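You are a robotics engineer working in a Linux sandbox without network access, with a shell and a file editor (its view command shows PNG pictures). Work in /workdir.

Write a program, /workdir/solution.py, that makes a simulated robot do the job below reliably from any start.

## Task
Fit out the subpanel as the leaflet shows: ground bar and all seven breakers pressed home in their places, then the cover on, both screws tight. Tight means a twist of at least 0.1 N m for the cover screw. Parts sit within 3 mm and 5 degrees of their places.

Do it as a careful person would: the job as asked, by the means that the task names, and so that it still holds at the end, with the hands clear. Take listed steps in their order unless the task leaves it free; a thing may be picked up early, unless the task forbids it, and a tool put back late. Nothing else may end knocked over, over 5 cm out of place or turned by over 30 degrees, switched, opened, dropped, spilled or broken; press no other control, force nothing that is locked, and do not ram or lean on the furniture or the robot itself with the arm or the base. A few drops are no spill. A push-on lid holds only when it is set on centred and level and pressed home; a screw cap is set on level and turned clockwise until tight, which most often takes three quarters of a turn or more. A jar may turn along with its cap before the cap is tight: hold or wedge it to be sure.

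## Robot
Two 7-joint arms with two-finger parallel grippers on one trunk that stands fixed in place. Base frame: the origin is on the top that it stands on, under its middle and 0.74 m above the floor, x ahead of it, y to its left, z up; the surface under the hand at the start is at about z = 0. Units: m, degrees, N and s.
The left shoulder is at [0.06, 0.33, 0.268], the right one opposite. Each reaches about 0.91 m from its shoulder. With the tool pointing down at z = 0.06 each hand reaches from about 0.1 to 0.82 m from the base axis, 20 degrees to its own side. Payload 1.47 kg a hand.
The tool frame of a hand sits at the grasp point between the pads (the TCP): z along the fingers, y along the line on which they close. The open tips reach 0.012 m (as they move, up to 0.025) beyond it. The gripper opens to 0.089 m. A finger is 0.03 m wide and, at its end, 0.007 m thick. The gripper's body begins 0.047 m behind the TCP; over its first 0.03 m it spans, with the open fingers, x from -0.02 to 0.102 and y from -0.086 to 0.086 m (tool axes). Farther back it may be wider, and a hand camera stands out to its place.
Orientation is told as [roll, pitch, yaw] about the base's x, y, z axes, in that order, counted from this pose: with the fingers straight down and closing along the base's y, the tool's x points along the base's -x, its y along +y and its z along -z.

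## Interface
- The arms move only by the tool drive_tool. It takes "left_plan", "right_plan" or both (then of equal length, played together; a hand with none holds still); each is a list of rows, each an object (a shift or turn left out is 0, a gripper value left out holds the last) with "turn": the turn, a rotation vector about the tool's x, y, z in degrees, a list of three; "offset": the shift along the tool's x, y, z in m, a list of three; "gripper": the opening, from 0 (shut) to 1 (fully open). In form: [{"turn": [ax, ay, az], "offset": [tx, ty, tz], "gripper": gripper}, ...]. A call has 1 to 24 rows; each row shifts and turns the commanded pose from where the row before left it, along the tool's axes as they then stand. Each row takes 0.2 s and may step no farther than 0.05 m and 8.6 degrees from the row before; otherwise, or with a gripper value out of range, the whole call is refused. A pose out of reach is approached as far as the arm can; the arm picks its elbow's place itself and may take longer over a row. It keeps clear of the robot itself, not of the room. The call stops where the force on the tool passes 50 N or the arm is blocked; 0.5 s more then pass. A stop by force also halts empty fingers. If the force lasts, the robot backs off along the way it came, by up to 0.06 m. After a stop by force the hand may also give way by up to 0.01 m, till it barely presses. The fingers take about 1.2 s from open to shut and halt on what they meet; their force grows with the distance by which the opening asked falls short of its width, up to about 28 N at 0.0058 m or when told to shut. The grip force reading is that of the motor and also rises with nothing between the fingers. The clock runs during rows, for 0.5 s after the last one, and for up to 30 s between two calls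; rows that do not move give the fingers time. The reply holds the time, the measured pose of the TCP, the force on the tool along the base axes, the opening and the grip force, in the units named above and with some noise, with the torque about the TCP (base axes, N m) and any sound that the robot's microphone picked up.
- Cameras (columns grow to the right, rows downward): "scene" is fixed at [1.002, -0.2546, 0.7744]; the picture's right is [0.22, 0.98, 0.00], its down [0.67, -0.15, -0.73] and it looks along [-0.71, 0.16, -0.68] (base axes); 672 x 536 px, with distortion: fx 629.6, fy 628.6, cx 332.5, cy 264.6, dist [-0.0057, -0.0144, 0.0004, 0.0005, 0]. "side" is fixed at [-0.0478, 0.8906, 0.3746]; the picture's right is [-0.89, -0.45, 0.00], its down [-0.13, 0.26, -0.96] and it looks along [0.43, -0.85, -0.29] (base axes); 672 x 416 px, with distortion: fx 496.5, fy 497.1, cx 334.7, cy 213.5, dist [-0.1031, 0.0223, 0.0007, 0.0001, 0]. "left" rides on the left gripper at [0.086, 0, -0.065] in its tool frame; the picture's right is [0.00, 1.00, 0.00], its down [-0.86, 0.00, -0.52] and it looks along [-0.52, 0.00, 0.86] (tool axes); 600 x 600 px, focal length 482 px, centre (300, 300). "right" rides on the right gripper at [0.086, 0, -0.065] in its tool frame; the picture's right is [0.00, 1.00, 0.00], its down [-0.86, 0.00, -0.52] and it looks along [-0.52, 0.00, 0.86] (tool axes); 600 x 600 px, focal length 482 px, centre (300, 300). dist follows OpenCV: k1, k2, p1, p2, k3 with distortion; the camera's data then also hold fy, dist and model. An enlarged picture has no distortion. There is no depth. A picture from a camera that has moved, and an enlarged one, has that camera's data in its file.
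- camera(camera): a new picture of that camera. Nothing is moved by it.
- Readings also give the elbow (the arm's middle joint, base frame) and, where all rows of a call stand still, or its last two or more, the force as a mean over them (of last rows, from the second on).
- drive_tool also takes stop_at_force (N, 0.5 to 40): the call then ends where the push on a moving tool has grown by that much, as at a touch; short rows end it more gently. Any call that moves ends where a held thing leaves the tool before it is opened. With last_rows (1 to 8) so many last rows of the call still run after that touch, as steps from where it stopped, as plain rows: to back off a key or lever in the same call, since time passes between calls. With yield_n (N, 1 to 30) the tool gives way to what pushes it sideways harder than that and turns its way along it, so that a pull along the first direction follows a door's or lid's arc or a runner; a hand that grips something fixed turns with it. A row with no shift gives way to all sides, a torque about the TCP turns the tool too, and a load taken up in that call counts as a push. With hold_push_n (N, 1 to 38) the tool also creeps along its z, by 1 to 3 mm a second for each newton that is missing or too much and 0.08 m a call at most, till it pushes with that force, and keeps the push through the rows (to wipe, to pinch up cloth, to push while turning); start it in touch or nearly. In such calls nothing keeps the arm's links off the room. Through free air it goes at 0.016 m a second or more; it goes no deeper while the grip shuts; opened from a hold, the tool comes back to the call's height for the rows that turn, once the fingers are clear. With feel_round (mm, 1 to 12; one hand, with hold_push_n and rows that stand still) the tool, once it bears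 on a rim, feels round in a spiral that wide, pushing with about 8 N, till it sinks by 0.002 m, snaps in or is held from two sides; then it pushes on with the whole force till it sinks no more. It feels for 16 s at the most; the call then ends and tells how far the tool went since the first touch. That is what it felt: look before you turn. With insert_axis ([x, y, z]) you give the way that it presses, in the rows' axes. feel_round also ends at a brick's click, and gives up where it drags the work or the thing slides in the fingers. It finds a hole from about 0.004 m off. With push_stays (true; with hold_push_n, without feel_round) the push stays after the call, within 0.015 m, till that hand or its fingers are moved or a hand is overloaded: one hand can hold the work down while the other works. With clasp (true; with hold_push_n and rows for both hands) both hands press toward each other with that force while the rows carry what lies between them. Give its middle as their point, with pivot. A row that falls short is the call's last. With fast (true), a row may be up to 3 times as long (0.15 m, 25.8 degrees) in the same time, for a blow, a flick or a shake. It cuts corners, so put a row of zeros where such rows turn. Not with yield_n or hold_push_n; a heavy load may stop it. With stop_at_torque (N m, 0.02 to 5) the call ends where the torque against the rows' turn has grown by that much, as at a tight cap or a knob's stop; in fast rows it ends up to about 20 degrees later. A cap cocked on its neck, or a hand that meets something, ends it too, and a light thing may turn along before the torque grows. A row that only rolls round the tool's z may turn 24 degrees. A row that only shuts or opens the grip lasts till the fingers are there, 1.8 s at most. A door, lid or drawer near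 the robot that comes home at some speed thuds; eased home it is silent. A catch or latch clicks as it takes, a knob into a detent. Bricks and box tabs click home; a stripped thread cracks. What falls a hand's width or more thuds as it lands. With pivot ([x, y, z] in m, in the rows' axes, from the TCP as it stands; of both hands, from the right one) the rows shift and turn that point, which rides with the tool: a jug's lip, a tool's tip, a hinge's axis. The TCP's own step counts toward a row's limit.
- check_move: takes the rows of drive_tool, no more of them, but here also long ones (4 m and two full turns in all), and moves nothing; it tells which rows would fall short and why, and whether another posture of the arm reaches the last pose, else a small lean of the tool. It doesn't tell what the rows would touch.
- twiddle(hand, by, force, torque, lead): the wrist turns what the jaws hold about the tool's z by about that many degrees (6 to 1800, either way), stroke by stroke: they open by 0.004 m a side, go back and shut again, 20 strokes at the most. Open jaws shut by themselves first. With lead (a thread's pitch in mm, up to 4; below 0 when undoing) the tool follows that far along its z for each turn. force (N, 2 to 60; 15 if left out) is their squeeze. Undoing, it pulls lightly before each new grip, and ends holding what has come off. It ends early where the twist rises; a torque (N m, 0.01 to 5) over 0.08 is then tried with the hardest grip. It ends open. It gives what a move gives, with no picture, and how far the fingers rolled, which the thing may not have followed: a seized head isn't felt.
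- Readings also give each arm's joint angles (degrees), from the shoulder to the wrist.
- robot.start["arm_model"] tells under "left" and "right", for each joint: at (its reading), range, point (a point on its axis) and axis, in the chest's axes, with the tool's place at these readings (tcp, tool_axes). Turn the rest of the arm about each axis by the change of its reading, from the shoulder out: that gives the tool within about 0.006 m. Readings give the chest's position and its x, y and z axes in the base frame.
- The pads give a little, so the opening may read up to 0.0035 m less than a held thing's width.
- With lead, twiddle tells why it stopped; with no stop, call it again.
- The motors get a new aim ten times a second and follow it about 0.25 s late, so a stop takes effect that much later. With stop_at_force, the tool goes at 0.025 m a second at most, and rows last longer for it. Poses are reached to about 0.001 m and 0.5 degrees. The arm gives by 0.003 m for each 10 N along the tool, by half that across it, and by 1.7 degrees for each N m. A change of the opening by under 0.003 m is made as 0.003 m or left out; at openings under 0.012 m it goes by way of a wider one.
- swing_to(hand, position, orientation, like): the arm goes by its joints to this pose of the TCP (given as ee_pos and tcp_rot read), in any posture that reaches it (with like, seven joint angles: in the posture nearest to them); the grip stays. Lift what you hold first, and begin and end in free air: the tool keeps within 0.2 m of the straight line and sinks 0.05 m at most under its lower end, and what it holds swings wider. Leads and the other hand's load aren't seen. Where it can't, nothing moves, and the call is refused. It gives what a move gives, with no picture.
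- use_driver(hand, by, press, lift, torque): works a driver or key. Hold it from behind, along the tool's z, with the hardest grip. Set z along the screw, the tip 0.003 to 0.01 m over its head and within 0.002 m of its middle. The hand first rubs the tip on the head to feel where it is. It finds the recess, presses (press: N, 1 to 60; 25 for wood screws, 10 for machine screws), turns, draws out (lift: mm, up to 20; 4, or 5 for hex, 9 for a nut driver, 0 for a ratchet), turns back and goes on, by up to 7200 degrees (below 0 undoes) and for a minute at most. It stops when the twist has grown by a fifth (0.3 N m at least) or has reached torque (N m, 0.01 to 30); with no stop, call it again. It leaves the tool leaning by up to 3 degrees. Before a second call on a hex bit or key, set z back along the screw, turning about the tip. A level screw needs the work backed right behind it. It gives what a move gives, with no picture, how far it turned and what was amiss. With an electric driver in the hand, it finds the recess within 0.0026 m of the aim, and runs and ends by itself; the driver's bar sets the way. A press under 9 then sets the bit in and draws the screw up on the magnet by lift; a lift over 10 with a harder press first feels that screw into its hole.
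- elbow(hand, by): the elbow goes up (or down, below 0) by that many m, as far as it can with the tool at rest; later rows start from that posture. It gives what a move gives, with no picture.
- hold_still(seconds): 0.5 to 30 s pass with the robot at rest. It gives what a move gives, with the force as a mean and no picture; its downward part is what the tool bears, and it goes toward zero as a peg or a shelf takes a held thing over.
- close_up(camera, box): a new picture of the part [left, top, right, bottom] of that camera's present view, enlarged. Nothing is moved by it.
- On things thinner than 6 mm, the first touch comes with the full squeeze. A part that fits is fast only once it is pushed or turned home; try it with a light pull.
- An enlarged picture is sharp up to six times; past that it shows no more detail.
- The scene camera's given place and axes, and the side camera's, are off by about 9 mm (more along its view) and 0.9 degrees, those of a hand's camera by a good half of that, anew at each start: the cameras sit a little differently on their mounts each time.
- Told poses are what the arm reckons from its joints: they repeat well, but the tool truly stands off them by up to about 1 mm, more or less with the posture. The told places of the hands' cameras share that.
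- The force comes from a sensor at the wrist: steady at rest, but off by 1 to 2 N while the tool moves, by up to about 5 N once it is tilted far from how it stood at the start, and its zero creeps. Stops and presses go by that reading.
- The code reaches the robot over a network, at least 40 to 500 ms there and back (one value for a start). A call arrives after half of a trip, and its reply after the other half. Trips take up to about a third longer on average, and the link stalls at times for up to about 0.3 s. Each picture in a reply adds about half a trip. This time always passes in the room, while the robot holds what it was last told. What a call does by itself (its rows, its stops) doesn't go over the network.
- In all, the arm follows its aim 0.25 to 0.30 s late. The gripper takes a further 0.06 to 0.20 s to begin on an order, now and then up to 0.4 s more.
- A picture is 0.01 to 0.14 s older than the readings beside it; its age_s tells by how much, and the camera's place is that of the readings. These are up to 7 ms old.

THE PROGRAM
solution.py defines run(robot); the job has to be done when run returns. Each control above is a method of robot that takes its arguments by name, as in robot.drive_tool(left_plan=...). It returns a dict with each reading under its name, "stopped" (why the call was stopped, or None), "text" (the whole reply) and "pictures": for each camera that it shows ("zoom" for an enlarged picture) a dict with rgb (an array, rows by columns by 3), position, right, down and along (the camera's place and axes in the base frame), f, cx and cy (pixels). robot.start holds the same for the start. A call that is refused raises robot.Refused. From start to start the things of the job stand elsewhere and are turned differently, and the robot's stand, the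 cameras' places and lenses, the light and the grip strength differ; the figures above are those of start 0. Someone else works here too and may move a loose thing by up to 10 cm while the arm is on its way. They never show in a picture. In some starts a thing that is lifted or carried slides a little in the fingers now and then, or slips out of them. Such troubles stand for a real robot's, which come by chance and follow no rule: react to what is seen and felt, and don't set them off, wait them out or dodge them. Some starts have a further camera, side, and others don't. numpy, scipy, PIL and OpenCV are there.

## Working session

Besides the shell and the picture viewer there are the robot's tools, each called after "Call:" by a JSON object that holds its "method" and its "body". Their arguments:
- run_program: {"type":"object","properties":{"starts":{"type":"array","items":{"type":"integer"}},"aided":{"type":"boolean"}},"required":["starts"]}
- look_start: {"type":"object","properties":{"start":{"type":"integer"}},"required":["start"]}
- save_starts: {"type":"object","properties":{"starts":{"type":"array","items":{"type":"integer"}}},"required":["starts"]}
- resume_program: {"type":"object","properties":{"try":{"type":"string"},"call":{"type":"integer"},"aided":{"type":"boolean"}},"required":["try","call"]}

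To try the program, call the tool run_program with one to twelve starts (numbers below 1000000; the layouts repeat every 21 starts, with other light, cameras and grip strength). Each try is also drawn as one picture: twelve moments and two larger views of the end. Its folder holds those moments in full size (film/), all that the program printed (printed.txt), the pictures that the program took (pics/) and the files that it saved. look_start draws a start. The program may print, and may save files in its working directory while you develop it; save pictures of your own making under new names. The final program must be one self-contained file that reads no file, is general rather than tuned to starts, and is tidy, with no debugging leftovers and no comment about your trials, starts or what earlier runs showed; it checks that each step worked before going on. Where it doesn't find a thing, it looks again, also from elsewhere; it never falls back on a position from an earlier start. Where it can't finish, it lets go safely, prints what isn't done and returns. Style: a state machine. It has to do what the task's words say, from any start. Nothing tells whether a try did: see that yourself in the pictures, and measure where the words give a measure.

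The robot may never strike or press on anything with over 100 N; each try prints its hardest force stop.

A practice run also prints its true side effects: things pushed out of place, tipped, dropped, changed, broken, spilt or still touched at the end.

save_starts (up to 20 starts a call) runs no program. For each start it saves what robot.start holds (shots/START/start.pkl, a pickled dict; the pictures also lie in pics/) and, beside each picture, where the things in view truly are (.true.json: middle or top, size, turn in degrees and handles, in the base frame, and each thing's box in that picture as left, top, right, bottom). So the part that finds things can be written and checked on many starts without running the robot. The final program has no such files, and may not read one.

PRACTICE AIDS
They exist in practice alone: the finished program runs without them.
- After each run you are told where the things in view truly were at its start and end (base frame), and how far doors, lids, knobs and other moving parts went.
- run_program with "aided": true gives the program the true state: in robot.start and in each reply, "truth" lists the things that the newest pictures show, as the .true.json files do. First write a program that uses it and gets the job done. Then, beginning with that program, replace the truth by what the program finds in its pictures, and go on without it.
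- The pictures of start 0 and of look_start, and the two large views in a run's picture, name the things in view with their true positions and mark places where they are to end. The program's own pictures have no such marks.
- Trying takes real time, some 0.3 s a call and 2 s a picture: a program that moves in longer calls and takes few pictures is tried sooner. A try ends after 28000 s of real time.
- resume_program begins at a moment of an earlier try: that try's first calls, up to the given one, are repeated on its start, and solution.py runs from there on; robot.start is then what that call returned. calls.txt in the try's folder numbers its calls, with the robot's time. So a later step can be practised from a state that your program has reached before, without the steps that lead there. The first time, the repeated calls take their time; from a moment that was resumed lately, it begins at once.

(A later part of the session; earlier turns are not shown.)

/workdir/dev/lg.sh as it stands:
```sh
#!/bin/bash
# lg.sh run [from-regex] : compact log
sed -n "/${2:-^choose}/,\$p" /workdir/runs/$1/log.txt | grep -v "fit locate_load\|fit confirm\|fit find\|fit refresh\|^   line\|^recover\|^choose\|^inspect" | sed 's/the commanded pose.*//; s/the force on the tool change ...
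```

```bash
cd /workdir; for n in 91 93; do echo "=== $n"; grep "take_stock screw\|calib " runs/042_start$n/log.txt | cut -c1-150; dev/lg.sh 042_start$n "Done: cover" | grep -v "^   feel\|fit \|REFUSED\|check_move\|swing off" | head -62 | cut -c1-130; done
```

```text
=== 91
   calib left [345.3 -60.3  -0.2] r[-0.  -0.1 -0.2] 0.97 [-4.   1.  14.6] r[-0.   0.2  0.3]
   calib right [345.  -60.   -0.3] r[-0.  -0.   0.1] 0.98 [ 2.   3.  -1.3] r[ 0.4  0.2 -0. ]
   take_stock screw [[120.0, 16.0, 4.0, 0.0], [523.0, 199.0, 4.0, 0.0]]
>> Done: cover on the box.
examine call 623 t 999
   polish screw pics[626, 629, 634] NONE [0.26, 0.59, 3.0] at [522.4 199.8   3.9] tilt 80
   polish screw pics[626, 629, 634] NONE [0.26, 0.59, 3.0] at [522.5 199.7   3.9] tilt 80
   polish screw pics[626, 629, 634] NONE [0.26, 0.59, 3.0] at [522.4 199.8   3.9] tilt 81
>> Setback: the screw is not where it was seen.
search call 634 t 1021
   polish screw pics[639, 641, 643] ok [0.73, 0.37, 3.0] at [522.2 199.1   7.5] tilt 68
examine call 643 t 1050
   polish screw pics[645, 648, 650] ok [0.31, 0.6, 3.0] at [522.6 199.9   3.9] tilt 81
pick call 651 t 1062
   polish screw pics[654] NONE [0.24, 0.61, 1.0] at [523.  199.7   4.3] tilt 81
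>> Setback: the screw does not lie as it did.
examine call 654 t 1071
   polish screw pics[658, 661, 666] NONE [0.26, 0.58, 3.0] at [522.6 199.7   4. ] tilt 81
   polish screw pics[658, 661, 666] NONE [0.24, 0.59, 3.0] at [522.6 199.8   3.9] tilt 81
   polish screw pics[658, 661, 666] NONE [0.27, 0.59, 3.0] at [522.6 199.8   4. ] tilt 82
>> Setback: the screw is not where it was seen.
search call 666 t 1092
   polish screw pics[671, 673, 675] ok [0.7, 0.39, 3.0] at [522.4 198.7   7.6] tilt 68
examine call 675 t 1120
   polish screw pics[677, 680, 683] ok [0.31, 0.59, 3.0] at [522.8 199.8   4.4] tilt 81
pick call 684 t 1134
   polish screw pics[688] NONE [0.21, 0.69, 1.0] at [522.6 199.9   4.2] tilt 81
>> Setback: the screw does not lie as it did.
examine call 688 t 1146
   polish screw pics[691, 694, 699] ok [0.36, 0.56, 3.0] at [522.4 200.    4.8] tilt 84
pick call 700 t 1167
   polish screw pics[706] NONE [0.2, 0.7, 1.0] at [522.5 199.7   4.3] tilt 81
>> Setback: the screw does not lie as it did.
examine call 706 t 1182
   polish screw pics[709, 712, 717] NONE [0.28, 0.61, 3.0] at [522.6 199.7   4.2] tilt 81
   polish screw pics[709, 712, 717] NONE [0.28, 0.61, 3.0] at [522.6 199.7   4.3] tilt 81
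   polish screw pics[709, 712, 717] NONE [0.28, 0.62, 3.0] at [522.6 199.7   4.2] tilt 81
>> Setback: the screw is not where it was seen.
search call 717 t 1201
   polish screw pics[722, 724, 726] ok [0.78, 0.4, 3.0] at [522.4 199.3   7.5] tilt 67
examine call 726 t 1230
   polish screw pics[728, 731, 733] ok [0.44, 0.56, 3.0] at [522.2 200.    5.4] tilt 85
pick call 734 t 1244
   polish screw pics[737] NONE [0.25, 0.58, 1.0] at [523.  199.5   4.3] tilt 81
>> Setback: the screw does not lie as it did.
examine call 737 t 1252
   polish screw pics[741, 744, 749] NONE [0.27, 0.6, 3.0] at [522.7 199.7   4.6] tilt 81
   polish screw pics[741, 744, 749] NONE [0.28, 0.6, 3.0] at [522.8 199.8   4.9] tilt 81
   polish screw pics[741, 744, 749] NONE [0.28, 0.6, 3.0] at [522.7 199.7   4.8] tilt 81
>> Setback: the screw is not where it was seen.
search call 749 t 1273
   polish screw pics[754, 756, 758] ok [0.76, 0.45, 3.0] at [522.3 198.6   8. ] tilt 64
examine call 758 t 1300
   polish screw pics[760, 763, 766] NONE [0.29, 0.61, 3.0] at [522.8 199.9   4.5] tilt 80
   polish screw pics[760, 763, 766] NONE [0.29, 0.61, 3.0] at [522.8 199.9   4.5] tilt 80
   polish screw pics[760, 763, 766] NONE [0.29, 0.61, 3.0] at [522.8 199.8   4.5] tilt 80
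>> Setback: the screw is not where it was seen.
search call 766 t 1314
   polish screw pics[768, 770, 772] NONE [-0.09, 0.57, 0.76] at [615.9 140.5 207.4] tilt 127
   polish screw pics[768, 770, 772] NONE [0.58, 0.35, 3.0] at [522.9 199.1  11.3] tilt 59
   polish screw pics[768, 770, 772] NONE [0.6, 0.33, 3.0] at [523.  199.1  11.3] tilt 61
   polish screw pics[774, 776, 779] ok [0.67, 0.38, 3.0] at [524.4 197.2  11.7] tilt 63
examine call 779 t 1355
   polish screw pics[782, 785, 790] NONE [0.26, 0.55, 3.0] at [522.6 199.8   3.8] tilt 79
   polish screw pics[782, 785, 790] NONE [0.26, 0.56, 3.0] at [522.6 199.8   3.7] tilt 80
=== 93
   calib left [343.9 339.8   0.8] r[-0.  -0.  -0.1] 0.98 [0.3 3.2 4.2] r[-0.1  0.4  0.4]
   take_stock screw [[453.0, 447.0, 4.0, 0.0], [303.0, -129.0, 4.0, 0.0]]
>> Done: cover on the box.
examine call 1050 t 2015
   polish screw pics[1052, 1055, 1058] NONE [-0.37, 0.74, 0.18] at [ 358.4 -138.5   14.5] tilt 59
   polish screw pics[1052, 1055, 1058] NONE [0.03, 0.34, 0.38] at [ 242.8 -159.7   14.9] tilt 89
   polish screw pics[1052, 1055, 1058] NONE [-0.19, 0.13, 0.07] at [ 247.  -106.6   17.5] tilt 84
>> Setback: the screw is not where it was seen.
search call 1058 t 2032
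   polish screw pics[1060, 1062, 1064] NONE [0.16, 0.57, 3.0] at [ 233.9 -207.2    8.7] tilt 32
   polish screw pics[1060, 1062, 1064] NONE [0.16, 0.58, 3.0] at [ 233.9 -208.5    8.8] tilt 36
   polish screw pics[1060, 1062, 1064] NONE [0.14, 0.58, 3.0] at [ 234.2 -207.7    8.7] tilt 31
   polish screw pics[1066, 1068, 1070] ok [0.38, 0.45, 3.0] at [251.1  82.    7.9] tilt 138
examine call 1070 t 2068
   polish screw pics[1072, 1074, 1076] NONE [0.55, 0.31, 3.0] at [251.4  85.2   9.6] tilt 161
   polish screw pics[1072, 1074, 1076] ok [0.54, 0.39, 3.0] at [252.4  85.9   9.2] tilt 154
pick call 1077 t 2080
   polish screw pics[1080] NONE [0.49, 0.15, 1.0] at [252.5  85.6   9.2] tilt 154
>> Setback: the screw does not lie as it did.
examine call 1080 t 2093
   polish screw pics[1083, 1085, 1087] ok [0.53, 0.42, 3.0] at [252.5  85.9   9. ] tilt 154
pick call 1088 t 2105
   polish screw pics[1092] ok [0.86, 0.4, 1.0] at [249.6  82.8   9. ] tilt 154
>> Setback: the screw does not lie as it did.
examine call 1092 t 2118
   polish screw pics[1096, 1098, 1100] ok [0.55, 0.39, 3.0] at [251.7  86.9   9.1] tilt 161
pick call 1101 t 2132
   polish screw pics[1104] NONE [0.67, 0.28, 1.0] at [252.   86.3   9.1] tilt 161
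>> Setback: the screw does not lie as it did.
examine call 1104 t 2141
   polish screw pics[1107, 1109, 1111] NONE [0.61, 0.34, 3.0] at [251.   85.5   9.3] tilt 163
   polish screw pics[1107, 1109, 1111] ok [0.51, 0.4, 3.0] at [252.4  85.8   9.4] tilt 154
pick call 1112 t 2153
   polish screw pics[1115] NONE [0.57, 0.24, 1.0] at [253.7  84.9   9.4] tilt 154
>> Setback: the screw does not lie as it did.
examine call 1115 t 2166
   polish screw pics[1119, 1121, 1123] ok [0.8, 0.62, 3.0] at [454.  446.2   5.9] tilt 81
pick call 1124 t 2181
   polish screw pics[1128] NONE [0.08, 0.67, 0.13] at [460.5 443.8   4.2] tilt 81
>> Setback: the screw does not lie as it did.
examine call 1128 t 2191
   polish screw pics[1132, 1134, 1136] ok [0.51, 0.4, 3.0] at [249.7  83.3   9.2] tilt 155
pick call 1137 t 2203
   polish screw pics[1140] NONE [0.46, 0.23, 1.0] at [251.   83.5   9.2] tilt 155
>> Setback: the screw does not lie as it did.
examine call 1140 t 2212
   polish screw pics[1143, 1145, 1147] ok [0.51, 0.38, 3.0] at [251.3  84.2   9.3] tilt 155
pick call 1148 t 2224
   polish screw pics[1151] NONE [0.5, 0.2, 1.0] at [251.7  83.4   9.3] tilt 155
>> Setback: the screw does not lie as it did.
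examine call 1151 t 2234
   polish screw pics[1154, 1156, 1158] ok [0.61, 0.39, 3.0] at [249.8  83.8   9.2] tilt 157
pick call 1159 t 2246
   polish screw pics[1163] NONE [0.63, 0.33, 1.0] at [251.6  87.5   9.2] tilt 157
>> Setback: the screw does not lie as it did.
examine call 1163 t 2259
   polish screw pics[1167, 1169, 1171] ok [0.63, 0.41, 3.0] at [247.9  83.4   9.4] tilt 156
pick call 1172 t 2272
   polish screw pics[1175] NONE [0.44, 0.22, 1.0] at [248.8  82.9   9.4] tilt 156
>> Setback: the screw does not lie as it did.
```

```bash
cd /workdir; cat dev/mv.py dev/xs.py dev/snap.py dev/y3.py dev/y4.py; cat dev/trace.py
```

```text
"""mv.py run:call[:k] ... pictures with the k-th (default best) fit"""
from tv import *
ims=[]; labs=[]
for a in sys.argv[1:]:
    run,c,*k=a.split(':'); run=glob.glob(f'/workdir/runs/{run}*' if '_' not in run else f'/workdir/runs/{run}')[0].split('/')[-1]
    get,S,F=traced(run); s,fs=get(int(c)); fs=[f for f in fs if f[1] in SHAPES and f[1]!='panel']
    sel=[] if k==['raw'] or not fs else [fs[int(k[0]) if k else -1]]
    im=overlay(s,[(SHAPES[f[1]],f[3]) for f in sel],900/s.size[0],0.6); ims.append(im); labs.append(a)
n=len(ims); cols=min(n,3) if n<=6 else 4; sheet(ims,cols=cols,size={1:900,2:750,3:560,4:420}[cols],items=labs)
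"""xs.py run [cols size]: sheet of all traced pictures"""
from tv import *
run=glob.glob(f'/workdir/runs/{sys.argv[1]}*')[0].split('/')[-1]; get,S,F=traced(run)
cs=[int(a) for a in sys.argv[4:]] or [s['call'] for s in S]
ims=[overlay(get(c)[0],[],900/get(c)[0].size[0],.7) for c in cs]; sheet(ims,cols=int(sys.argv[2]),size=int(sys.argv[3]),items=cs)
from tv import *
class FakeRobot:
    class Refused(Exception): pass
    def __init__(s,start): s.start=start
def job_at(run,c=None):
    d=f'/workdir/runs/{run}'; SN=pickle.load(open(d+'/snap.pkl','rb')); c=max(SN) if c is None else c
    job=Job(FakeRobot(pickle.load(open(d+'/start.pkl','rb'))))
    src=open('/workdir/dev/trace.py').read(); ns=dict(globals()); exec(src[src.index('def _restore'):src.index('_SNAP={}')],ns); ns['_restore'](job,SN[c][1])
    if 'readings' in SN[c][1]: job.hands[0].link.readings=SN[c][1]['readings']
    return job
from snap import *
import re,sys
def cases(kind,runs):
    for d in runs:
        run=d.split('/')[-1]; SN=pickle.load(open(d+'/snap.pkl','rb')); get,S,F=traced(run); seen=set()
        H=[f for f in F if f[4]=='hunt' and f[1]==kind]; L=[l for l in open(d+'/log.txt') if l.startswith(f'   polish {kind}')]
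        for f,l in zip(H,L):
            cs=eval(re.search(r'pics(\[.*?\])',l)[1]); c=max(k for k in SN if k<cs[0])
            if tuple(cs) in seen or len(cs)<2: continue
            seen.add(tuple(cs)); yield run,get,cs,c,SN[c],f[3],' ok ' in l
if __name__=='__main__':
    for run,get,cs,c,sn,T,ok in cases('screw',sorted(glob.glob('/workdir/runs/041*')+glob.glob('/workdir/runs/029*'))):
        if sn[0]!='examine': continue
        s=get(cs[0])[0]; P=apply(T,skin_of('screw')[:,:3]); P=P[P[:,2]>np.median(P[:,2])]
        f=lambda im,p:np.median(s.at(im,P))-np.percentile(im[::4,::4],p)
        print(run[:3]+run[9:],cs[0],ok,(apply(T,SHAPES['screw'].middle)*1000).round(),f"inky {f(s.inky,25):.2f} cool {f(s.cool,15):.2f} bright {f(s.bright,75):.2f} abs cool {np.median(s.at(s.cool,P)):.2f}")
from y3 import *
import lib
src=open('src/43_hunt.py').read(); a=src.index('def tones_of'); b=src.index('def orange_spot'); code=src[a:b]
G=Witness.__init__.__globals__; res={}
for run,get,cs,c,sn,T,ok in cases('screw',sorted(glob.glob('/workdir/runs/041*')+glob.glob('/workdir/runs/029*'))):
    if run.endswith('72') and cs[0]>670: continue
    job=job_at(run,c) if 0 else None
    W=World([np.array((.06,.33,.268)),np.array((.06,-.33,.268))]); d=sn[1]; W.panel=Thing('panel',d['panel'][0]); W.panel.shape=Shape(d['panel'][1],[d['panel'][2]]); W.leaflet=Thing('leaflet',d['leaflet'])
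    m=apply(T,SHAPES['screw'].middle); shots=[get(k)[0] for k in cs]; row=[]
    for th in (1.2,1.6,2.0):
        exec(code.replace('25) - 1.2',f'25) - {th}'),G); row.append(W.hunt('screw',shots,m,.03).support(T))
    true=ok and not(run.endswith('79') and cs[0]==683) or (run.endswith('79') and abs(m[0]-.409)+abs(m[1]-.329)<.004)
    res.setdefault((sn[0]=='examine',true),[]).append([r[0] for r in row]+[row[0][1]])
for k,v in res.items():
    v=np.array(v); v=v if k[1] else v[v[:,3]>.3]
    print(k,len(v)); print(np.round(np.percentile(v,(0,5,25,50,75,95,100),axis=0).T,2).tolist())

# ======================= dev tracing =======================
import pickle,time,os,traceback,sys,warnings
warnings.simplefilter('ignore')
np.set_printoptions(suppress=True,linewidth=200,precision=1)
_LOG=open('log.txt','w'); _J={}; _N=[0]; _SHOTS=[]; _print=print
def pstr(T): return f"{T[:3,3]*1000} r{Rotation.from_matrix(T[:3,:3]).as_euler('xyz',degrees=True)}"
def log(*a): _print(*a,file=_LOG,flush=True)
def print(*a):
    log('>>',*a)
    if str(a[0]).startswith(('Not done','The subpanel')): _print(*a)
_call=Link.call
def call(self,control,**a):
    _N[0]+=1
    try: r=_call(self,control,**a)
    except Setback as e: _N[0]-=1; log('   REFUSED',_N[0],control,{k:np.round(v,3).tolist() if k!='hand' else v for k,v in a.items() if 'plan' not in k},str(e)[:200],self.readings['left_joint angles'],self.readings['right_joint angles']); raise
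    extra=[l for l in r['text'].split('\n') if l and not l.startswith(('left_','right_','chest','time_s','left joints','right joints','stops so far'))]
    if control not in('camera','close_up') and (extra or r.get('stopped')):
        h=a.get('hand') or ('left' if 'left_plan' in a else 'right')
        log(f'   [{_N[0]}]',control,h,{k:v for k,v in a.items() if 'plan' not in k and k not in('hand','position','orientation','like')},extra,'F',r.get(h+'_wrist_force'),'z',r.get(h+'_ee_pos',[0]*3)[2],'o',r.get(h+'_opening'))
    if 'truth' in r and control=='camera' and DEV.get('truth'): log('   TRUTH',[(t['name'][-6:],t['centre'],t['yaw'],t.get('tilt')) for t in r['truth'] if any(k in t['name'] for k in DEV['truth'])])
    if 'truth' in r and control=='camera': _J.setdefault('all',[]).extend(dict(t,call=_N[0]) for t in r['truth'])
    return r
Link.call=call
_look=Hand.look
def look(self,*a,**k):
    s=_look(self,*a,**k); s.no=len(_SHOTS); s.call=_N[0]
    _SHOTS.append(dict(call=_N[0],f=s.focal,cx=s.centre[0],cy=s.centre[1],tool=s.tool,opening=self.opening,robot=(s.robot.axes,s.robot.centre,s.robot.half),hand=self.name,mount=self.mount.copy(),zoom=bool(a))); return s
Hand.look=look
_fit=fit; _FITS=[]
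def fit(shape,T,shots,*a,**k):
    T2,sh=_fit(shape,T,shots,*a,**k); who=sys._getframe(1).f_code.co_name
    if who=='best_fit': who=sys._getframe(2).f_code.co_name
    if who=='<listcomp>' and sys._getframe(3).f_code.co_name=='confirm': who='refresh'
    if who not in('panel_as_seen','<listcomp>','<genexpr>','calibrate','search','find_breakers'):
        kind=next((n for n,s in SHAPES.items() if s is shape),'panel+'); m=shape.middle
        log(f'   fit {who} {kind} pic{shots[0].call} share {sh:.2f} d{(apply(T2,m)-apply(T,m))*1000} a{angle_between(T,T2):.1f}')
        _FITS.append((shots[0].call,kind,T,T2,who))
    return T2,sh
_cal=calibrate
def calibrate(hand,*a,**k):
    P,sh=_cal(hand,*a,**k); log('   calib',hand.name,pstr(P),round(sh,2),pstr(inverse(CAMERA_MOUNT)@hand.mount)); return P,sh
def _wrap(cls,name,text):
    f=getattr(cls,name)
    def g(self,*a,**k):
        r=f(self,*a,**k); log('  ',name,text(self,r,*a)); return r
    setattr(cls,name,g)
_wrap(Worker,'feel',lambda s,r,*a:f"{s.name} left {(a[0]-s.tool)[:3,3]*1000} a{angle_between(a[0],s.tool):.1f} F{s.reading('wrist_force')}")
_wrap(Hand,'line',lambda s,r,*a:f"{s.name} left {(a[0]-s.tool)[:3,3]*1000} a{angle_between(a[0],s.tool):.1f}")
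_wrap(Worker,'press',lambda s,r,*a:f"{s.link.snaps} z{s.tool[2,3]*1000:.1f} F{s.reading('wrist_force')}")
_wrap(Worker,'close_on',lambda s,r,t,g:f"{s.name} {t.kind} {s.opening*1000:.1f}/{g.width*1000:.1f} at {s.tool[:3,3]*1000} lean {tilt_of(s.tool@DOWN):.0f} G {pstr(g.G)} F{s.reading('wrist_force')}")
_wrap(Worker,'locate_load',lambda s,r,*a:'UNSEEN' if r is None else f"{s.name} by {a[0].hand.name} d{(apply(inverse(s.tool)@r,s.load.shape.middle)-apply(inverse(s.grasp.G),s.load.shape.middle))*1000} a{angle_between(r,s.held):.1f} trust {s.load.trust:.1f}")
_wrap(Job,'take_stock',lambda s,r,k,*a:f"{k} {[(t.middle*1000).round().tolist()+[round(float(t.trust),1)] for t in s.world.all_of(k)]}")
_wrap(Job,'drive_screw',lambda s,r,*a:f"{r} h {(s.seating.hand.held-s.bore)[:3,3]*1000} q7 {np.degrees(s.seating.hand.q[6]):.0f} F{s.seating.hand.reading('wrist_force')} M{s.seating.hand.reading('torque').tolist()}")
_wrap(Job,'sound',lambda s,r,*a:f"load in tool {pstr(inverse(s.seating.hand.grasp.G))}")
_wrap(Job,'height_of_screw',lambda s,r,*a:f"{r}")
def _rating(H,T): return [round(float(x),2) for x in H.support(T)]
_climb=Hunt.climb
def climb(self,*a): self.last=_climb(self,*a); return self.last
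Hunt.climb=climb
_wrap(Hunt,'polish',lambda s,r,*a:f"{s.kind} pics{[x.call for x in s.shots]} {'NONE' if r is None else 'ok'} {_rating(s,s.last if r is None else r)} at {apply(s.last,s.shape.middle)*1000} tilt {tilt_of(s.last):.0f}"+(_FITS.append((s.shots[0].call,s.kind,a[0],s.last if r is None else r,'hunt')) or ''))
_sw=Hand.swing
def swing(self,q):
    _sw(self,q)
    if np.abs(self.q-q).max()>.45: log('   swing off',self.name,np.degrees(q).round(),np.degrees(self.q-q).round())
Hand.swing=swing
_he=hole_error
def hole_error(T,s):
    r=_he(T,s); log('   hole_error',(apply(T,HOLES)-apply(s,HOLES))[:,:2].ravel()*1000); return r
def _snapshot(job):
    return dict(todo=[next((i for i,t in enumerate(STEPS) if t is s),None) if s.holds is None else (s.seat,tuple(s.holds.final[0])) for s in job.steps],
      panel=job.world.panel and (job.world.panel.T,job.world.panel.shape.boxes,job.world.panel.shape.marks),leaflet=job.world.leaflet and job.world.leaflet.T,
      loose=[(t.kind,t.T,t.trust,t is job.target) for t in job.world.loose],fitters=[h.name for h in job.fitters],seating=job.seating and (job.seating.hand.name,job.seating.grasp and tuple(job.seating.grasp),job.seating.posture,job.seating.seat),let_go_at=job.let_go_at,correction=job.correction,last_seen=job.last_seen,due=job.due-job.link.snaps,
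      target=job.target and (job.target.kind,job.target.T,job.target.trust),clutter=job.clutter,mistaken=job.mistaken,readings={k:v for k,v in job.hands[0].link.readings.items() if k not in('pictures','truth')},
      hands=[(h.mount,h.load and (h.load.kind,h.load.T,h.load.trust),h.grasp and tuple(h.grasp),h.holding_at,h.way_out,None) for h in job.hands])
def _restore(job,d):
    def th(k,T,tr): t=Thing(k,T); t.trust=tr; return t
    W=job.world; job.steps=[STEPS[i] if isinstance(i,int) else Step("driver","screwdriver back in its place","put_back",i[0],holds=Holds(SHAPES['driver'],[Grasp(*i[1])],HOLDS['driver'].others)) for i in d['todo']] if 'todo' in d else STEPS[11-d['steps']:]
    W.panel=Thing('panel',d['panel'][0]); W.panel.shape=Shape(d['panel'][1],[d['panel'][2]]); W.leaflet=Thing('leaflet',d['leaflet'])
    job.target=d['target'] and th(*d['target']); job.clutter=d['clutter']; job.let_go_at=d.get('let_go_at'); job.correction=d.get('correction'); job.last_seen=d.get('last_seen'); job.due=d.get('due',1)
    W.loose=[job.target if tg else th(k,T,tr) for k,T,tr,tg in d['loose']]
    job.fitters=[h for h in job.hands if h.name in d['fitters']]
    st=d.get('seating'); job.seating=st and Plan(0,next(h for h in job.hands if h.name==st[0]),st[1] and Grasp(*st[1]),st[2],st[3])
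    if job.steps: job.handling=Handling(job.step,job.hands,job.fitters)
    for h,(m,l,g,at,wo,aim) in zip(job.hands,d['hands']):
        h.mount=m; h.load=l and job.target; h.grasp=g and Grasp(*g); h.holding_at=at; h.way_out=wo
    job.resume=job.choose; job.mistaken=d.get('mistaken',[])
_SNAP={}
def _state(name):
    f=getattr(Job,name)
    def g(self):
        log(f"{name} call {_N[0]} t {self.hands[0].link.readings['time_s']:.0f} cpu {time.process_time():.0f}")
        _SNAP[_N[0]]=(name,_snapshot(self)); pickle.dump(_SNAP,open('snap.pkl','wb')); pickle.dump((_SHOTS,_FITS,_J.get('truth')),open('trace.pkl','wb'))
        __import__('ctypes').CDLL('libc.so.6').malloc_trim(0)
        if DEV.get('stop') and DEV['stop'](self,name): raise KeyboardInterrupt
        if self.setbacks>DEV.get('setbacks',99): raise KeyboardInterrupt
        return f(self)
    setattr(Job,name,g)
for _n in 'find_panel survey calibrate choose search inspect examine tick_off pick regrip set_down carry seat_breaker seat_bar press_home seat_cover seat_screw check check_screw check_cover shift_cover find_tip wind_back stroke check_twist put_back check_driver finish recover give_up'.split()+[n for n in vars(Job) if n.startswith('state_')]:
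    if hasattr(Job,_n): _state(_n)
def dropper(job,k,count=4):
    rng=np.random.default_rng(k+int(os.getcwd().split('start')[-1])); regrip=job.regrip; drops=[]
    def state():
        if len(STEPS)-len(job.steps)<k: return regrip()
        h=job.holder; th=h.load; W=job.world; cov=W.all_of('cover'); oncover=bool(cov) and len(drops)%3==2
        base=cov[0].T if oncover else W.panel.T
        for _ in range(200):
            place=apply(base,(rng.uniform(-.06,.06),rng.uniform(-.11,.11),0))*(1,1,0)+(0,0,rng.uniform(.15,.26))
            T=turn('z',rng.uniform(0,360))@turn('y',rng.uniform(0,30 if th.kind=='cover' else 80))@turn('z',rng.uniform(0,360))@DOWN
            T=shift(*place-apply(T@inverse(h.grasp.G),th.shape.middle))@T; room=h.room(); q,c=h.postures([T],room)
            if c[0]<3 and h.hand_gap(T[None],room)[0]>.025: break
        else: raise KeyboardInterrupt
        h.travel(q[0]); h.load=h.grasp=None; h.grip(OPEN); h.rest(1.5); first=_N[0]; centre=base[:3,3]*(1,1,0)+(0,0,.02); calls=[]; seen={}
        def see(target,away,**o):
            v=go_and_see(job.fitters,target,away,**o)
            if v: calls.append(v.look().call)
        see(centre,.4)
        for y in (0,90,180,270): see(centre,.33,slants=(28,20,36),yaws=(y,y+25,y-25))
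        name={'red':'red double breaker','cover':'steel cover','screw':'cover screw'}.get(th.kind,th.name)
        far=list(calls); known=[t.middle for t in W.loose]+[d['truth'] for d in drops if d['truth'] is not None]+[apply(W.panel.T@s.seat,SHAPES[s.kind].middle) for s in STEPS[:k]]
        return_truth=[np.array(t['centre']) for t in _J.get('all',[]) if t['name']==name and t['call']>first and min([np.linalg.norm(np.array(t['centre'])-m) for m in known]+[1])>.008]
        truth=min(return_truth,key=lambda p:np.linalg.norm(p-place),default=None)
        if truth is not None:
            for y in (0,120,240): see(truth,.36 if th.kind=='cover' else .22,slants=(22,10,31,0),yaws=(y,y+30,y-30))
        drops.append(dict(kind=th.kind,place=place,truth=truth,far=far,near=calls[len(far):],oncover=oncover,snap=max(_SNAP))); log('>> drop',drops[-1]); pickle.dump(drops,open('drops.pkl','wb'))
        job.steps.pop(0); job.missed=[]; job.setbacks=0
        if len(drops)>=count or not job.steps or th.kind=='cover': raise KeyboardInterrupt
        return job.choose
    job.regrip=state
def run(robot):
    if DEV.get('resume'):
        d,c=DEV['resume']; robot.start.update({k:v for k,v in pickle.load(open(f'/workdir/runs/{d}/start.pkl','rb')).items() if k not in robot.start or k=='pictures'})
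    pickle.dump(dict(robot.start),open('start.pkl','wb'))
    job=Job(robot)
    if DEV.get('resume'):
        SN=pickle.load(open(f'/workdir/runs/{d}/snap.pkl','rb')); name,snap=SN[DEV.get('snap') or max(k for k in SN if k<=c)]; _restore(job,snap); _N[0]=c
        job.find_panel=getattr(job,DEV.get('state',name))
    if DEV.get('resume') and 'todo' not in snap and not snap['steps']:
        import types; job.last_seen=job.world.panel.middle+(-.14,-.05,0)
    if DEV.get('hook'): DEV['hook'](job)
    n=int(os.getcwd().split('start')[-1].split('_')[0])
    if n in DEV.get('drop',{}): dropper(job,DEV['drop'][n])
    try: job.run()
    except KeyboardInterrupt: _print('dev stop')
    except Exception: log(traceback.format_exc()); _print('CRASH')
    finally: pickle.dump((_SHOTS,_FITS,_J.get('truth')),open('trace.pkl','wb'))
```

```bash
cd /workdir; for n in 87; do echo "=== $n"; dev/lg.sh 042_start$n "Done: near screw in" | grep -v "^   feel\|fit \|check_move\|swing off" | head -40 | cut -c1-230; done; echo == 88;  dev/lg.sh 042_start88 "Done: cover" | grep -v "^   feel\|fit \|REFUSED\|check_move\|swing off\|^wind_back\|^stroke\|stop_at_force" | cut -c1-150 | head -90
```

```text
=== 87
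>> Done: near screw in its hole.
examine call 601 t 1081
   polish screw pics[605, 611, 617] ok [1.13, 0.56, 3.0] at [21.6 77.5  5.1] tilt 79
pick call 618 t 1117
   REFUSED 621 swing_to {'hand': 'left', 'position': [0.018, 0.086, 0.149], 'orientation': [0.0, -44.0, -66.681], 'like': [60.998, -66.629, 49.267, 167.474, -139.439, -31.275, 7.644]} swing_
   REFUSED 624 swing_to {'hand': 'left', 'position': [0.018, 0.086, 0.089], 'orientation': [0.0, -44.0, -66.681], 'like': [61.757, -56.656, 61.053, 172.195, -129.986, -16.833, 8.757]} swing_
   REFUSED 626 swing_to {'hand': 'left', 'position': [0.018, 0.086, 0.089], 'orientation': [0.0, -44.0, -66.681], 'like': [61.757, -56.656, 61.053, 172.195, -129.986, -16.833, 8.757]} swing_
   REFUSED 628 swing_to {'hand': 'left', 'position': [0.018, 0.086, 0.089], 'orientation': [0.0, -44.0, -66.681], 'like': [61.757, -56.656, 61.053, 172.195, -129.986, -16.833, 8.757]} swing_
   REFUSED 629 swing_to {'hand': 'left', 'position': [-0.05, 0.097, 0.128], 'orientation': [-28.541, -17.476, -33.1], 'like': [57.897, -59.187, 41.866, 171.95, -114.816, -38.95, 9.609]} swin
   REFUSED 632 swing_to {'hand': 'left', 'position': [0.018, 0.086, 0.089], 'orientation': [0.0, -44.0, -66.681], 'like': [61.757, -56.656, 61.053, 172.195, -129.986, -16.833, 8.757]} swing_
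   REFUSED 633 swing_to {'hand': 'left', 'position': [0.018, 0.086, 0.149], 'orientation': [0.0, -44.0, -66.681], 'like': [60.998, -66.629, 49.267, 167.474, -139.439, -31.275, 7.644]} swing_
>> Setback: the left arm finds no free way.
examine call 636 t 1173
   polish screw pics[642, 645, 649] ok [0.88, 0.66, 2.92] at [21.1 77.8  5.1] tilt 81
pick call 650 t 1200
   polish screw pics[657] ok [0.95, 0.68, 1.0] at [21.1 77.8  4.3] tilt 81
   [659]  right {'stop_at_force': 4.0} ["right hand out of reach, approached as far as the arm can: row 6 (row 6: the arm would meet the robot's body; short by 0.003 m and 0.0 degrees)"] F [
   [660]  right {'stop_at_force': 4.0} ["right hand out of reach, approached as far as the arm can: row 1 (row 1: the arm would meet the robot's body; short by 0.004 m and 0.0 degrees)"] F [
>> Setback: something is in the way of the right hand.
examine call 661 t 1225
   polish screw pics[664, 670, 674] ok [1.09, 0.61, 3.0] at [21.3 77.6  4.4] tilt 81
pick call 675 t 1252
   polish screw pics[682] ok [1.06, 0.7, 1.0] at [21.  78.8  4.2] tilt 81
   [684]  right {'stop_at_force': 4.0} ["right hand out of reach, approached as far as the arm can: row 7 (row 7: the arm would meet the robot's body; short by 0.004 m and 0.0 degrees)"] F [
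   [685]  right {'stop_at_force': 4.0} ["right hand out of reach, approached as far as the arm can: row 1 (row 1: the arm would meet the robot's body; short by 0.004 m and 0.0 degrees)"] F [
>> Setback: something is in the way of the right hand.
examine call 686 t 1280
   polish screw pics[689, 695, 699] ok [1.11, 0.59, 3.0] at [21.3 77.5  3.9] tilt 81
pick call 700 t 1309
   REFUSED 703 swing_to {'hand': 'left', 'position': [0.018, 0.086, 0.089], 'orientation': [-0.0, -44.0, -66.709], 'like': [61.774, -56.714, 61.073, 172.201, -129.888, -16.882, 8.677]} swing
   REFUSED 705 swing_to {'hand': 'left', 'position': [0.018, 0.086, 0.089], 'orientation': [-0.0, -44.0, -66.709], 'like': [61.774, -56.714, 61.073, 172.201, -129.888, -16.882, 8.677]} swing
   REFUSED 707 swing_to {'hand': 'left', 'position': [0.018, 0.086, 0.089], 'orientation': [-0.0, -44.0, -66.709], 'like': [61.774, -56.714, 61.073, 172.201, -129.888, -16.882, 8.677]} swing
>> Setback: the left arm finds no free way.
examine call 708 t 1328
   polish screw pics[717, 723, 728] ok [1.08, 0.59, 3.0] at [21.2 77.6  4.1] tilt 82
pick call 729 t 1373
   polish screw pics[737] ok [1.11, 0.71, 1.0] at [20.8 78.1  4.2] tilt 81
   [740]  right {'stop_at_force': 4.0} ["right hand out of reach, approached as far as the arm can: row 6 (row 6: the arm would meet the robot's body; short by 0.004 m and 0.0 degrees)"] F [
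   [741]  right {'stop_at_force': 4.0} ["right hand out of reach, approached as far as the arm can: row 1 (row 1: the arm would meet the robot's body; short by 0.004 m and 0.0 degrees)"] F [
>> Setback: something is in the way of the right hand.
== 88
>> Done: cover on the box.
examine call 549 t 1106
   polish screw pics[551, 553, 555] ok [0.49, 0.61, 3.0] at [417.6 722.8   4.8] tilt 81
pick call 556 t 1118
   polish screw pics[559] NONE [0.29, 0.58, 1.0] at [416.9 722.5   4.2] tilt 81
>> Setback: the screw does not lie as it did.
examine call 559 t 1131
   polish screw pics[562, 564, 566] ok [0.63, 0.48, 3.0] at [417.1 723.2   4.5] tilt 85
pick call 567 t 1145
   polish screw pics[570] ok [0.58, 0.6, 1.0] at [418.4 722.7   4.2] tilt 81
   close_on left screw 10.4/10.5 at [438.3 728.5  26. ] lean 0 G [-18.6   0.   35.5] r[180.   81.3 180. ] F[ 0.3 -0.2 -0.1]
regrip call 574 t 1170
   locate_load left by left d[-0.2  0.  -0.1] a0.0 trust 0.0
   locate_load left by left d[0.3 0.2 0.2] a0.0 trust 0.0
   close_on right screw 4.8/5.2 at [337.1  58.4 163.7] lean 32 G [  0.    0.  -14.7] r[  0.   0. 180.] F[-0.2 -2.5 -1.5]
regrip call 587 t 1198
   locate_load right by left d[0. 0. 0.] a0.0 trust 0.0
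   close_on left screw 10.4/10.5 at [357.8  93.2 234.5] lean 99 G [ 0.  0. 40.] r[180.   0. 180.] F[ 0.2  0.2 -0.5]
regrip call 597 t 1216
   locate_load left by left d[-0.1  0.5 -0.1] a0.0 trust 0.0
carry call 598 t 1216
   locate_load left by left d[-0.  -0.2  0. ] a0.0 trust 0.0
seat_screw call 605 t 1229
   locate_load left by left d[-0.  -0.2  0. ] a0.0 trust 0.0
   sound load in tool [-1.2  0.  41.2] r[-180.    0. -180.]
check_screw call 618 t 1249
   height_of_screw 0.005
tick_off call 625 t 1261
>> Done: near screw in its hole.
examine call 625 t 1261
   polish screw pics[627, 629, 631] ok [0.53, 0.61, 3.0] at [474.9 601.7   5.8] tilt 84
pick call 632 t 1274
   polish screw pics[635] ok [0.53, 0.71, 1.0] at [474.9 601.9   5.8] tilt 84
   close_on left screw 10.4/10.5 at [466.9 585.9  29.5] lean 8 G [-20.7   0.   32. ] r[ 0.  88.7  0. ] F[-0.1  0.4  0. ]
regrip call 640 t 1298
   locate_load left by left d[1.1 0.  0.8] a0.0 trust 0.0
   locate_load left by left d[ 0.2 -0.   0.1] a0.0 trust 0.0
   close_on right screw 4.8/5.2 at [260.9  77.3 216.2] lean 76 G [  0.    0.  -14.7] r[0. 0. 0.] F[ 0.7 -6.1 -1.6]
regrip call 652 t 1317
   locate_load right by left d[0. 0. 0.] a0.0 trust 0.0
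   close_on left screw 10.4/10.5 at [400.4 168.2 262.8] lean 109 G [ 0.  0. 40.] r[180.   0.   0.] F[-0.5  0.4 -0.6]
regrip call 664 t 1337
   locate_load left by left d[ 0.7 -0.2  0.7] a4.0 trust 0.0
carry call 665 t 1337
   locate_load left by left d[0.3 0.5 0.3] a4.0 trust 0.0
seat_screw call 670 t 1348
   locate_load left by left d[-0.  0.  0.] a0.0 trust 0.0
   sound load in tool [ 3.9  0.2 39.2] r[-180.    8.   -0.]
check_screw call 691 t 1376
   height_of_screw 0.0045000000000000005
tick_off call 698 t 1388
>> Done: far screw in its hole.
search call 698 t 1388
   polish driver pics[700, 702, 705] ok [0.72, 0.7, 3.0] at [170.6 347.1  10.8] tilt 86
examine call 705 t 1404
   polish driver pics[708, 712, 714] ok [0.67, 0.72, 3.0] at [171.1 347.1  11.4] tilt 86
pick call 715 t 1425
   close_on left driver 34.0/32.0 at [183.1 432.7  37.3] lean 29 G [-20.1   3.2 188.7] r[180. -58.  -9.] F[ 0.5  0.3 -0.4]
regrip call 723 t 1449
   locate_load UNSEEN
set_down call 724 t 1449
   [728] swing_to left {} ['stopped (left hand): the held thing left the tool; 
>> Setback: the left arm was stopped on its way: stopped (left hand): the held thing left the tool; 
search call 728 t 1457
   polish driver pics[731, 733, 735] ok [0.83, 0.69, 3.0] at [384.  206.9  10.6] tilt 86
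examine call 735 t 1470
   polish driver pics[737, 739, 741] ok [0.78, 0.71, 3.0] at [384.1 206.8  11.2] tilt 87
pick call 742 t 1484
   close_on left driver 33.6/32.0 at [450.8 240.   32.8] lean 0 G [-15.6   0.  177. ] r[180.   86.4 180. ] F[ 0.6 -0.4 -0.2]
regrip call 750 t 1513
   locate_load left by left d[ 0.4 -0.8  0.5] a0.7 trust 0.0
   locate_load left by left d[-0.2  0.  -0.1] a0.4 trust 0.0
   close_on right driver 32.8/32.0 at [286.  171.8 253. ] lean 65 G [ 15.6  -0.  140. ] r[180.   86.4  -0. ] F[ 2.1 -4.  -2.2]
regrip call 763 t 1539
   locate_load right by left d[-0.5  0.6  1. ] a0.5 trust 0.0
   close_on left driver 33.2/32.0 at [293.8 200.8 197. ] lean 66 G [  0.    0.  185.7] r[180.   0. 180.] F[ 1.8  0.6 -0.6]
regrip call 773 t 1555
   locate_load left by left d[ 0.3 -0.3 -0.2] a0.8 trust 0.0
carry call 774 t 1555
   locate_load left by left d[ 0.6  0.1 -1.2] a0.2 trust 0.0
find_tip call 780 t 1566
   locate_load left by left d[ 0.1  0.1 -0.1] a0.0 trust 0.0
   sound load in tool [  1.7  -0.4 185.8] r[ 179.8   -0.7 -180. ]
   drive_screw False h [ 1.2 -0.1  6. ] q7 -124 F[ 0.7 -0.8  8.4] M[-0.02, 0.19, 0.02]
   drive_screw False h [3.6 0.9 5. ] q7 -142 F[ 1.5 -1.9  9.3] M[-0.21, 0.0, 0.02]
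   drive_screw False h [2.1 0.5 4. ] q7 -145 F[ 0.6 -0.6  9.9] M[-0.01, 0.06, 0.02]
   drive_screw False h [2.  0.5 3.1] q7 -145 F[0.7 0.4 8.1] M[0.24, 0.2, 0.02]
   drive_screw False h [2.7 0.3 2.2] q7 -145 F[ 1.4 -0.9  7.5] M[-0.12, -0.05, -0.01]
   drive_screw False h [2.7 0.5 3.9] q7 -144 F[ 0.8 -0.9  9.9] M[0.07, 0.11, 0.0]
>> Setback: the screw does not go down.
```

```bash
cd /workdir; dev/lg.sh 042_start88 "Setback: the screw does not go down" | grep -v "^   feel\|fit \|REFUSED\|check_move\|swing off\|^wind_back\|^stroke\|stop_at_force" | cut -c1-150 | head -90; tail -5 runs/042_start88/printed.txt | cut -c1-600
```

```text
>> Setback: the screw does not go down.
regrip call 854 t 1719
   locate_load left by left d[ 0.5  0.1 -0.2] a1.3 trust 0.0
carry call 855 t 1719
   locate_load left by left d[ 0.1  0.2 -0.3] a0.1 trust 0.0
find_tip call 859 t 1728
   locate_load left by left d[-0.2  0.  -0.3] a0.2 trust 0.0
   sound load in tool [  6.7   2.  183.8] r[-179.3   -2.5  180. ]
   drive_screw False h [2.8 2.7 0.8] q7 -134 F[ 1.7 -1.1  8.7] M[0.03, 0.13, 0.03]
   drive_screw False h [3.6 1.2 4.6] q7 -142 F[ 0.4 -2.   9.7] M[0.01, 0.24, 0.03]
   [888]  left {'hold_push_n': 10.0, 'stop_at_torque': 0.2} ['stopped in row 12 (left hand): the torque grew by the amount asked; 
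   drive_screw True h [2.4 1.4 4.2] q7 40 F[ 0.7 -0.7  0. ] M[0.06, 0.12, 0.0]
check_twist call 888 t 1790
   [889]  left {'hold_push_n': 10.0, 'stop_at_torque': 0.2} ['stopped in row 5 (left hand): the torque grew by the amount asked; 
   drive_screw True h [2.5 1.1 4.4] q7 36 F[ 0.5 -0.7 -0.2] M[0.09, 0.14, -0.01]
>> Setback: the screw is tight, but it does not seem to be down.
regrip call 890 t 1794
   locate_load left by left d[ 0.4 -0.6  0.5] a0.9 trust 0.0
carry call 891 t 1794
   locate_load left by left d[-0.1 -0.   0.5] a0.2 trust 0.0
find_tip call 895 t 1801
   locate_load left by left d[-0.2 -0.1  0.8] a0.1 trust 0.0
   sound load in tool [ 12.7  -0.6 188. ] r[179.7  -4.4 180. ]
   [907]  left {'hold_push_n': 10.0, 'stop_at_torque': 0.2} ['stopped in row 5 (left hand): the torque grew by the amount asked; 
   drive_screw True h [ 1.1 -0.1  1.1] q7 115 F[ 0.7 -0.6  0.2] M[0.08, 0.05, 0.01]
check_twist call 907 t 1821
   [908]  left {'hold_push_n': 10.0, 'stop_at_torque': 0.2} ['stopped in row 6 (left hand): the torque grew by the amount asked; 
   drive_screw True h [1.2 0.7 1. ] q7 109 F[ 0.7 -0.5 -0.7] M[0.19, 0.05, 0.03]
tick_off call 909 t 1824
>> Done: near screw tight.
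regrip call 909 t 1824
   locate_load left by left d[-0.5 -0.5 -0.3] a0.3 trust 0.0
carry call 910 t 1824
   locate_load left by left d[0.7 0.7 0.9] a0.5 trust 0.0
find_tip call 915 t 1835
   locate_load left by left d[-0.2 -0.   0.1] a0.1 trust 0.0
   sound load in tool [ 12.3  -0.2 190.2] r[179.9  -4.3 180. ]
   drive_screw False h [ 3.3 -0.5  5.6] q7 -129 F[ 0.1 -1.3  8.9] M[0.05, 0.14, 0.04]
   drive_screw False h [ 1.1 -0.6  7.7] q7 -144 F[ 0.  -0.2  7.2] M[0.24, 0.21, 0.04]
   drive_screw False h [1.5 0.1 3.5] q7 -146 F[-0.6 -0.9  9.1] M[0.15, 0.29, 0.04]
   drive_screw False h [0.5 0.4 2.3] q7 -146 F[-0.2 -0.7 10.2] M[0.03, 0.4, 0.03]
   drive_screw False h [3.4 0.  1.3] q7 -145 F[ 0.6 -1.9  8.7] M[-0.06, 0.07, 0.02]
   drive_screw False h [ 2.  -0.6  0. ] q7 -144 F[-0.6 -0.4  9.4] M[0.14, 0.31, 0.02]
   drive_screw False h [ 1.4 -0.6  1.8] q7 -145 F[-0.2 -0.6  7.5] M[0.1, 0.36, 0.03]
>> Setback: the screw does not go down.
regrip call 998 t 2006
   locate_load left by left d[-0.4  0.7  0.2] a1.0 trust 0.0
carry call 999 t 2006
   locate_load left by left d[ 0.3  0.2 -1.4] a0.3 trust 0.0
find_tip call 1004 t 2016
   locate_load left by left d[ 0.4 -0.  -1.4] a0.0 trust 0.0
   sound load in tool [ 13.    2.2 187.9] r[-179.3   -4.8  180. ]
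   drive_screw False h [4.  0.7 0.4] q7 -141 F[ 0.8 -1.1  8.3] M[-0.09, 0.17, 0.03]
   [1043]  left {'hold_push_n': 10.0, 'stop_at_torque': 0.2} ['stopped in row 11 (left hand): the torque grew by the amount asked; 
   drive_screw True h [ 2.7  1.3 -0.3] q7 49 F[ 0.8 -0.6 -0.2] M[0.08, 0.15, 0.0]
check_twist call 1043 t 2078
   [1044]  left {'hold_push_n': 10.0, 'stop_at_torque': 0.2} ['stopped in row 5 (left hand): the torque grew by the amount asked; 
   drive_screw True h [ 2.9  0.8 -0.2] q7 45 F[ 0.8 -0.4 -0.2] M[0.06, 0.12, -0.01]
tick_off call 1045 t 2082
>> Done: far screw tight.
regrip call 1045 t 2082
   locate_load left by left d[-2.  -0.5 -0.4] a1.6 trust 0.0
   locate_load left by left d[ 0.1 -0.2 -0.1] a0.1 trust 0.0
   close_on right driver 31.2/32.0 at [348.8 159.6 221.4] lean 49 G [  8.6  -0.  139.5] r[ 180.   -86.4 -180. ] F[ 0.2 -4.9 -0.2]
regrip call 1057 t 2104
   locate_load right by left d[ 0.7 -0.8  0.5] a0.2 trust 0.0
   close_on left driver 32.8/32.0 at [317.7  86.  295.7] lean 74 G [-20.1   3.2 188.7] r[180. -58.  -9.] F[ 0.6  0.2 -1. ]
regrip call 1069 t 2127
   locate_load UNSEEN
set_down call 1070 t 2127
>> Setback: there is no room to set the screwdriver down.
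regrip call 1083 t 2145
   locate_load UNSEEN
set_down call 1084 t 2145
>> Setback: there is no room to set the screwdriver down.
regrip call 1096 t 2159
   locate_load UNSEEN
set_down call 1097 t 2159
>> Setback: there is no room to set the screwdriver down.
regrip call 1113 t 2184
   locate_load UNSEEN
set_down call 1114 t 2184
examine call 1121 t 2199
   polish driver pics[1124, 1126, 1128] ok [0.71, 0.65, 3.0] at [468.3 878.2  12.4] tilt 86
pick call 1129 t 2218
   close_on left driver 33.6/32.0 at [403.8 915.8  26.2] lean 0 G [ -8.6   0.  176.5] r[180.   86.4 180. ] F[ 0.8 -1.  -0.4]
regrip call 1137 t 2241
   locate_load left by left d[ 0.9 -0.4  0.3] a0.7 trust 0.0
   locate_load left by left d[ 0.3  0.2 -0.5] a0.3 trust 0.0
   close_on right driver 32.8/32.0 at [310.4 225.2 388.6] lean 49 G [  8.6  -0.  139.5] r[ 180.   -86.4 -180. ] F[ 0.1 -4.   0.3]
The subpanel is fitted out.
```

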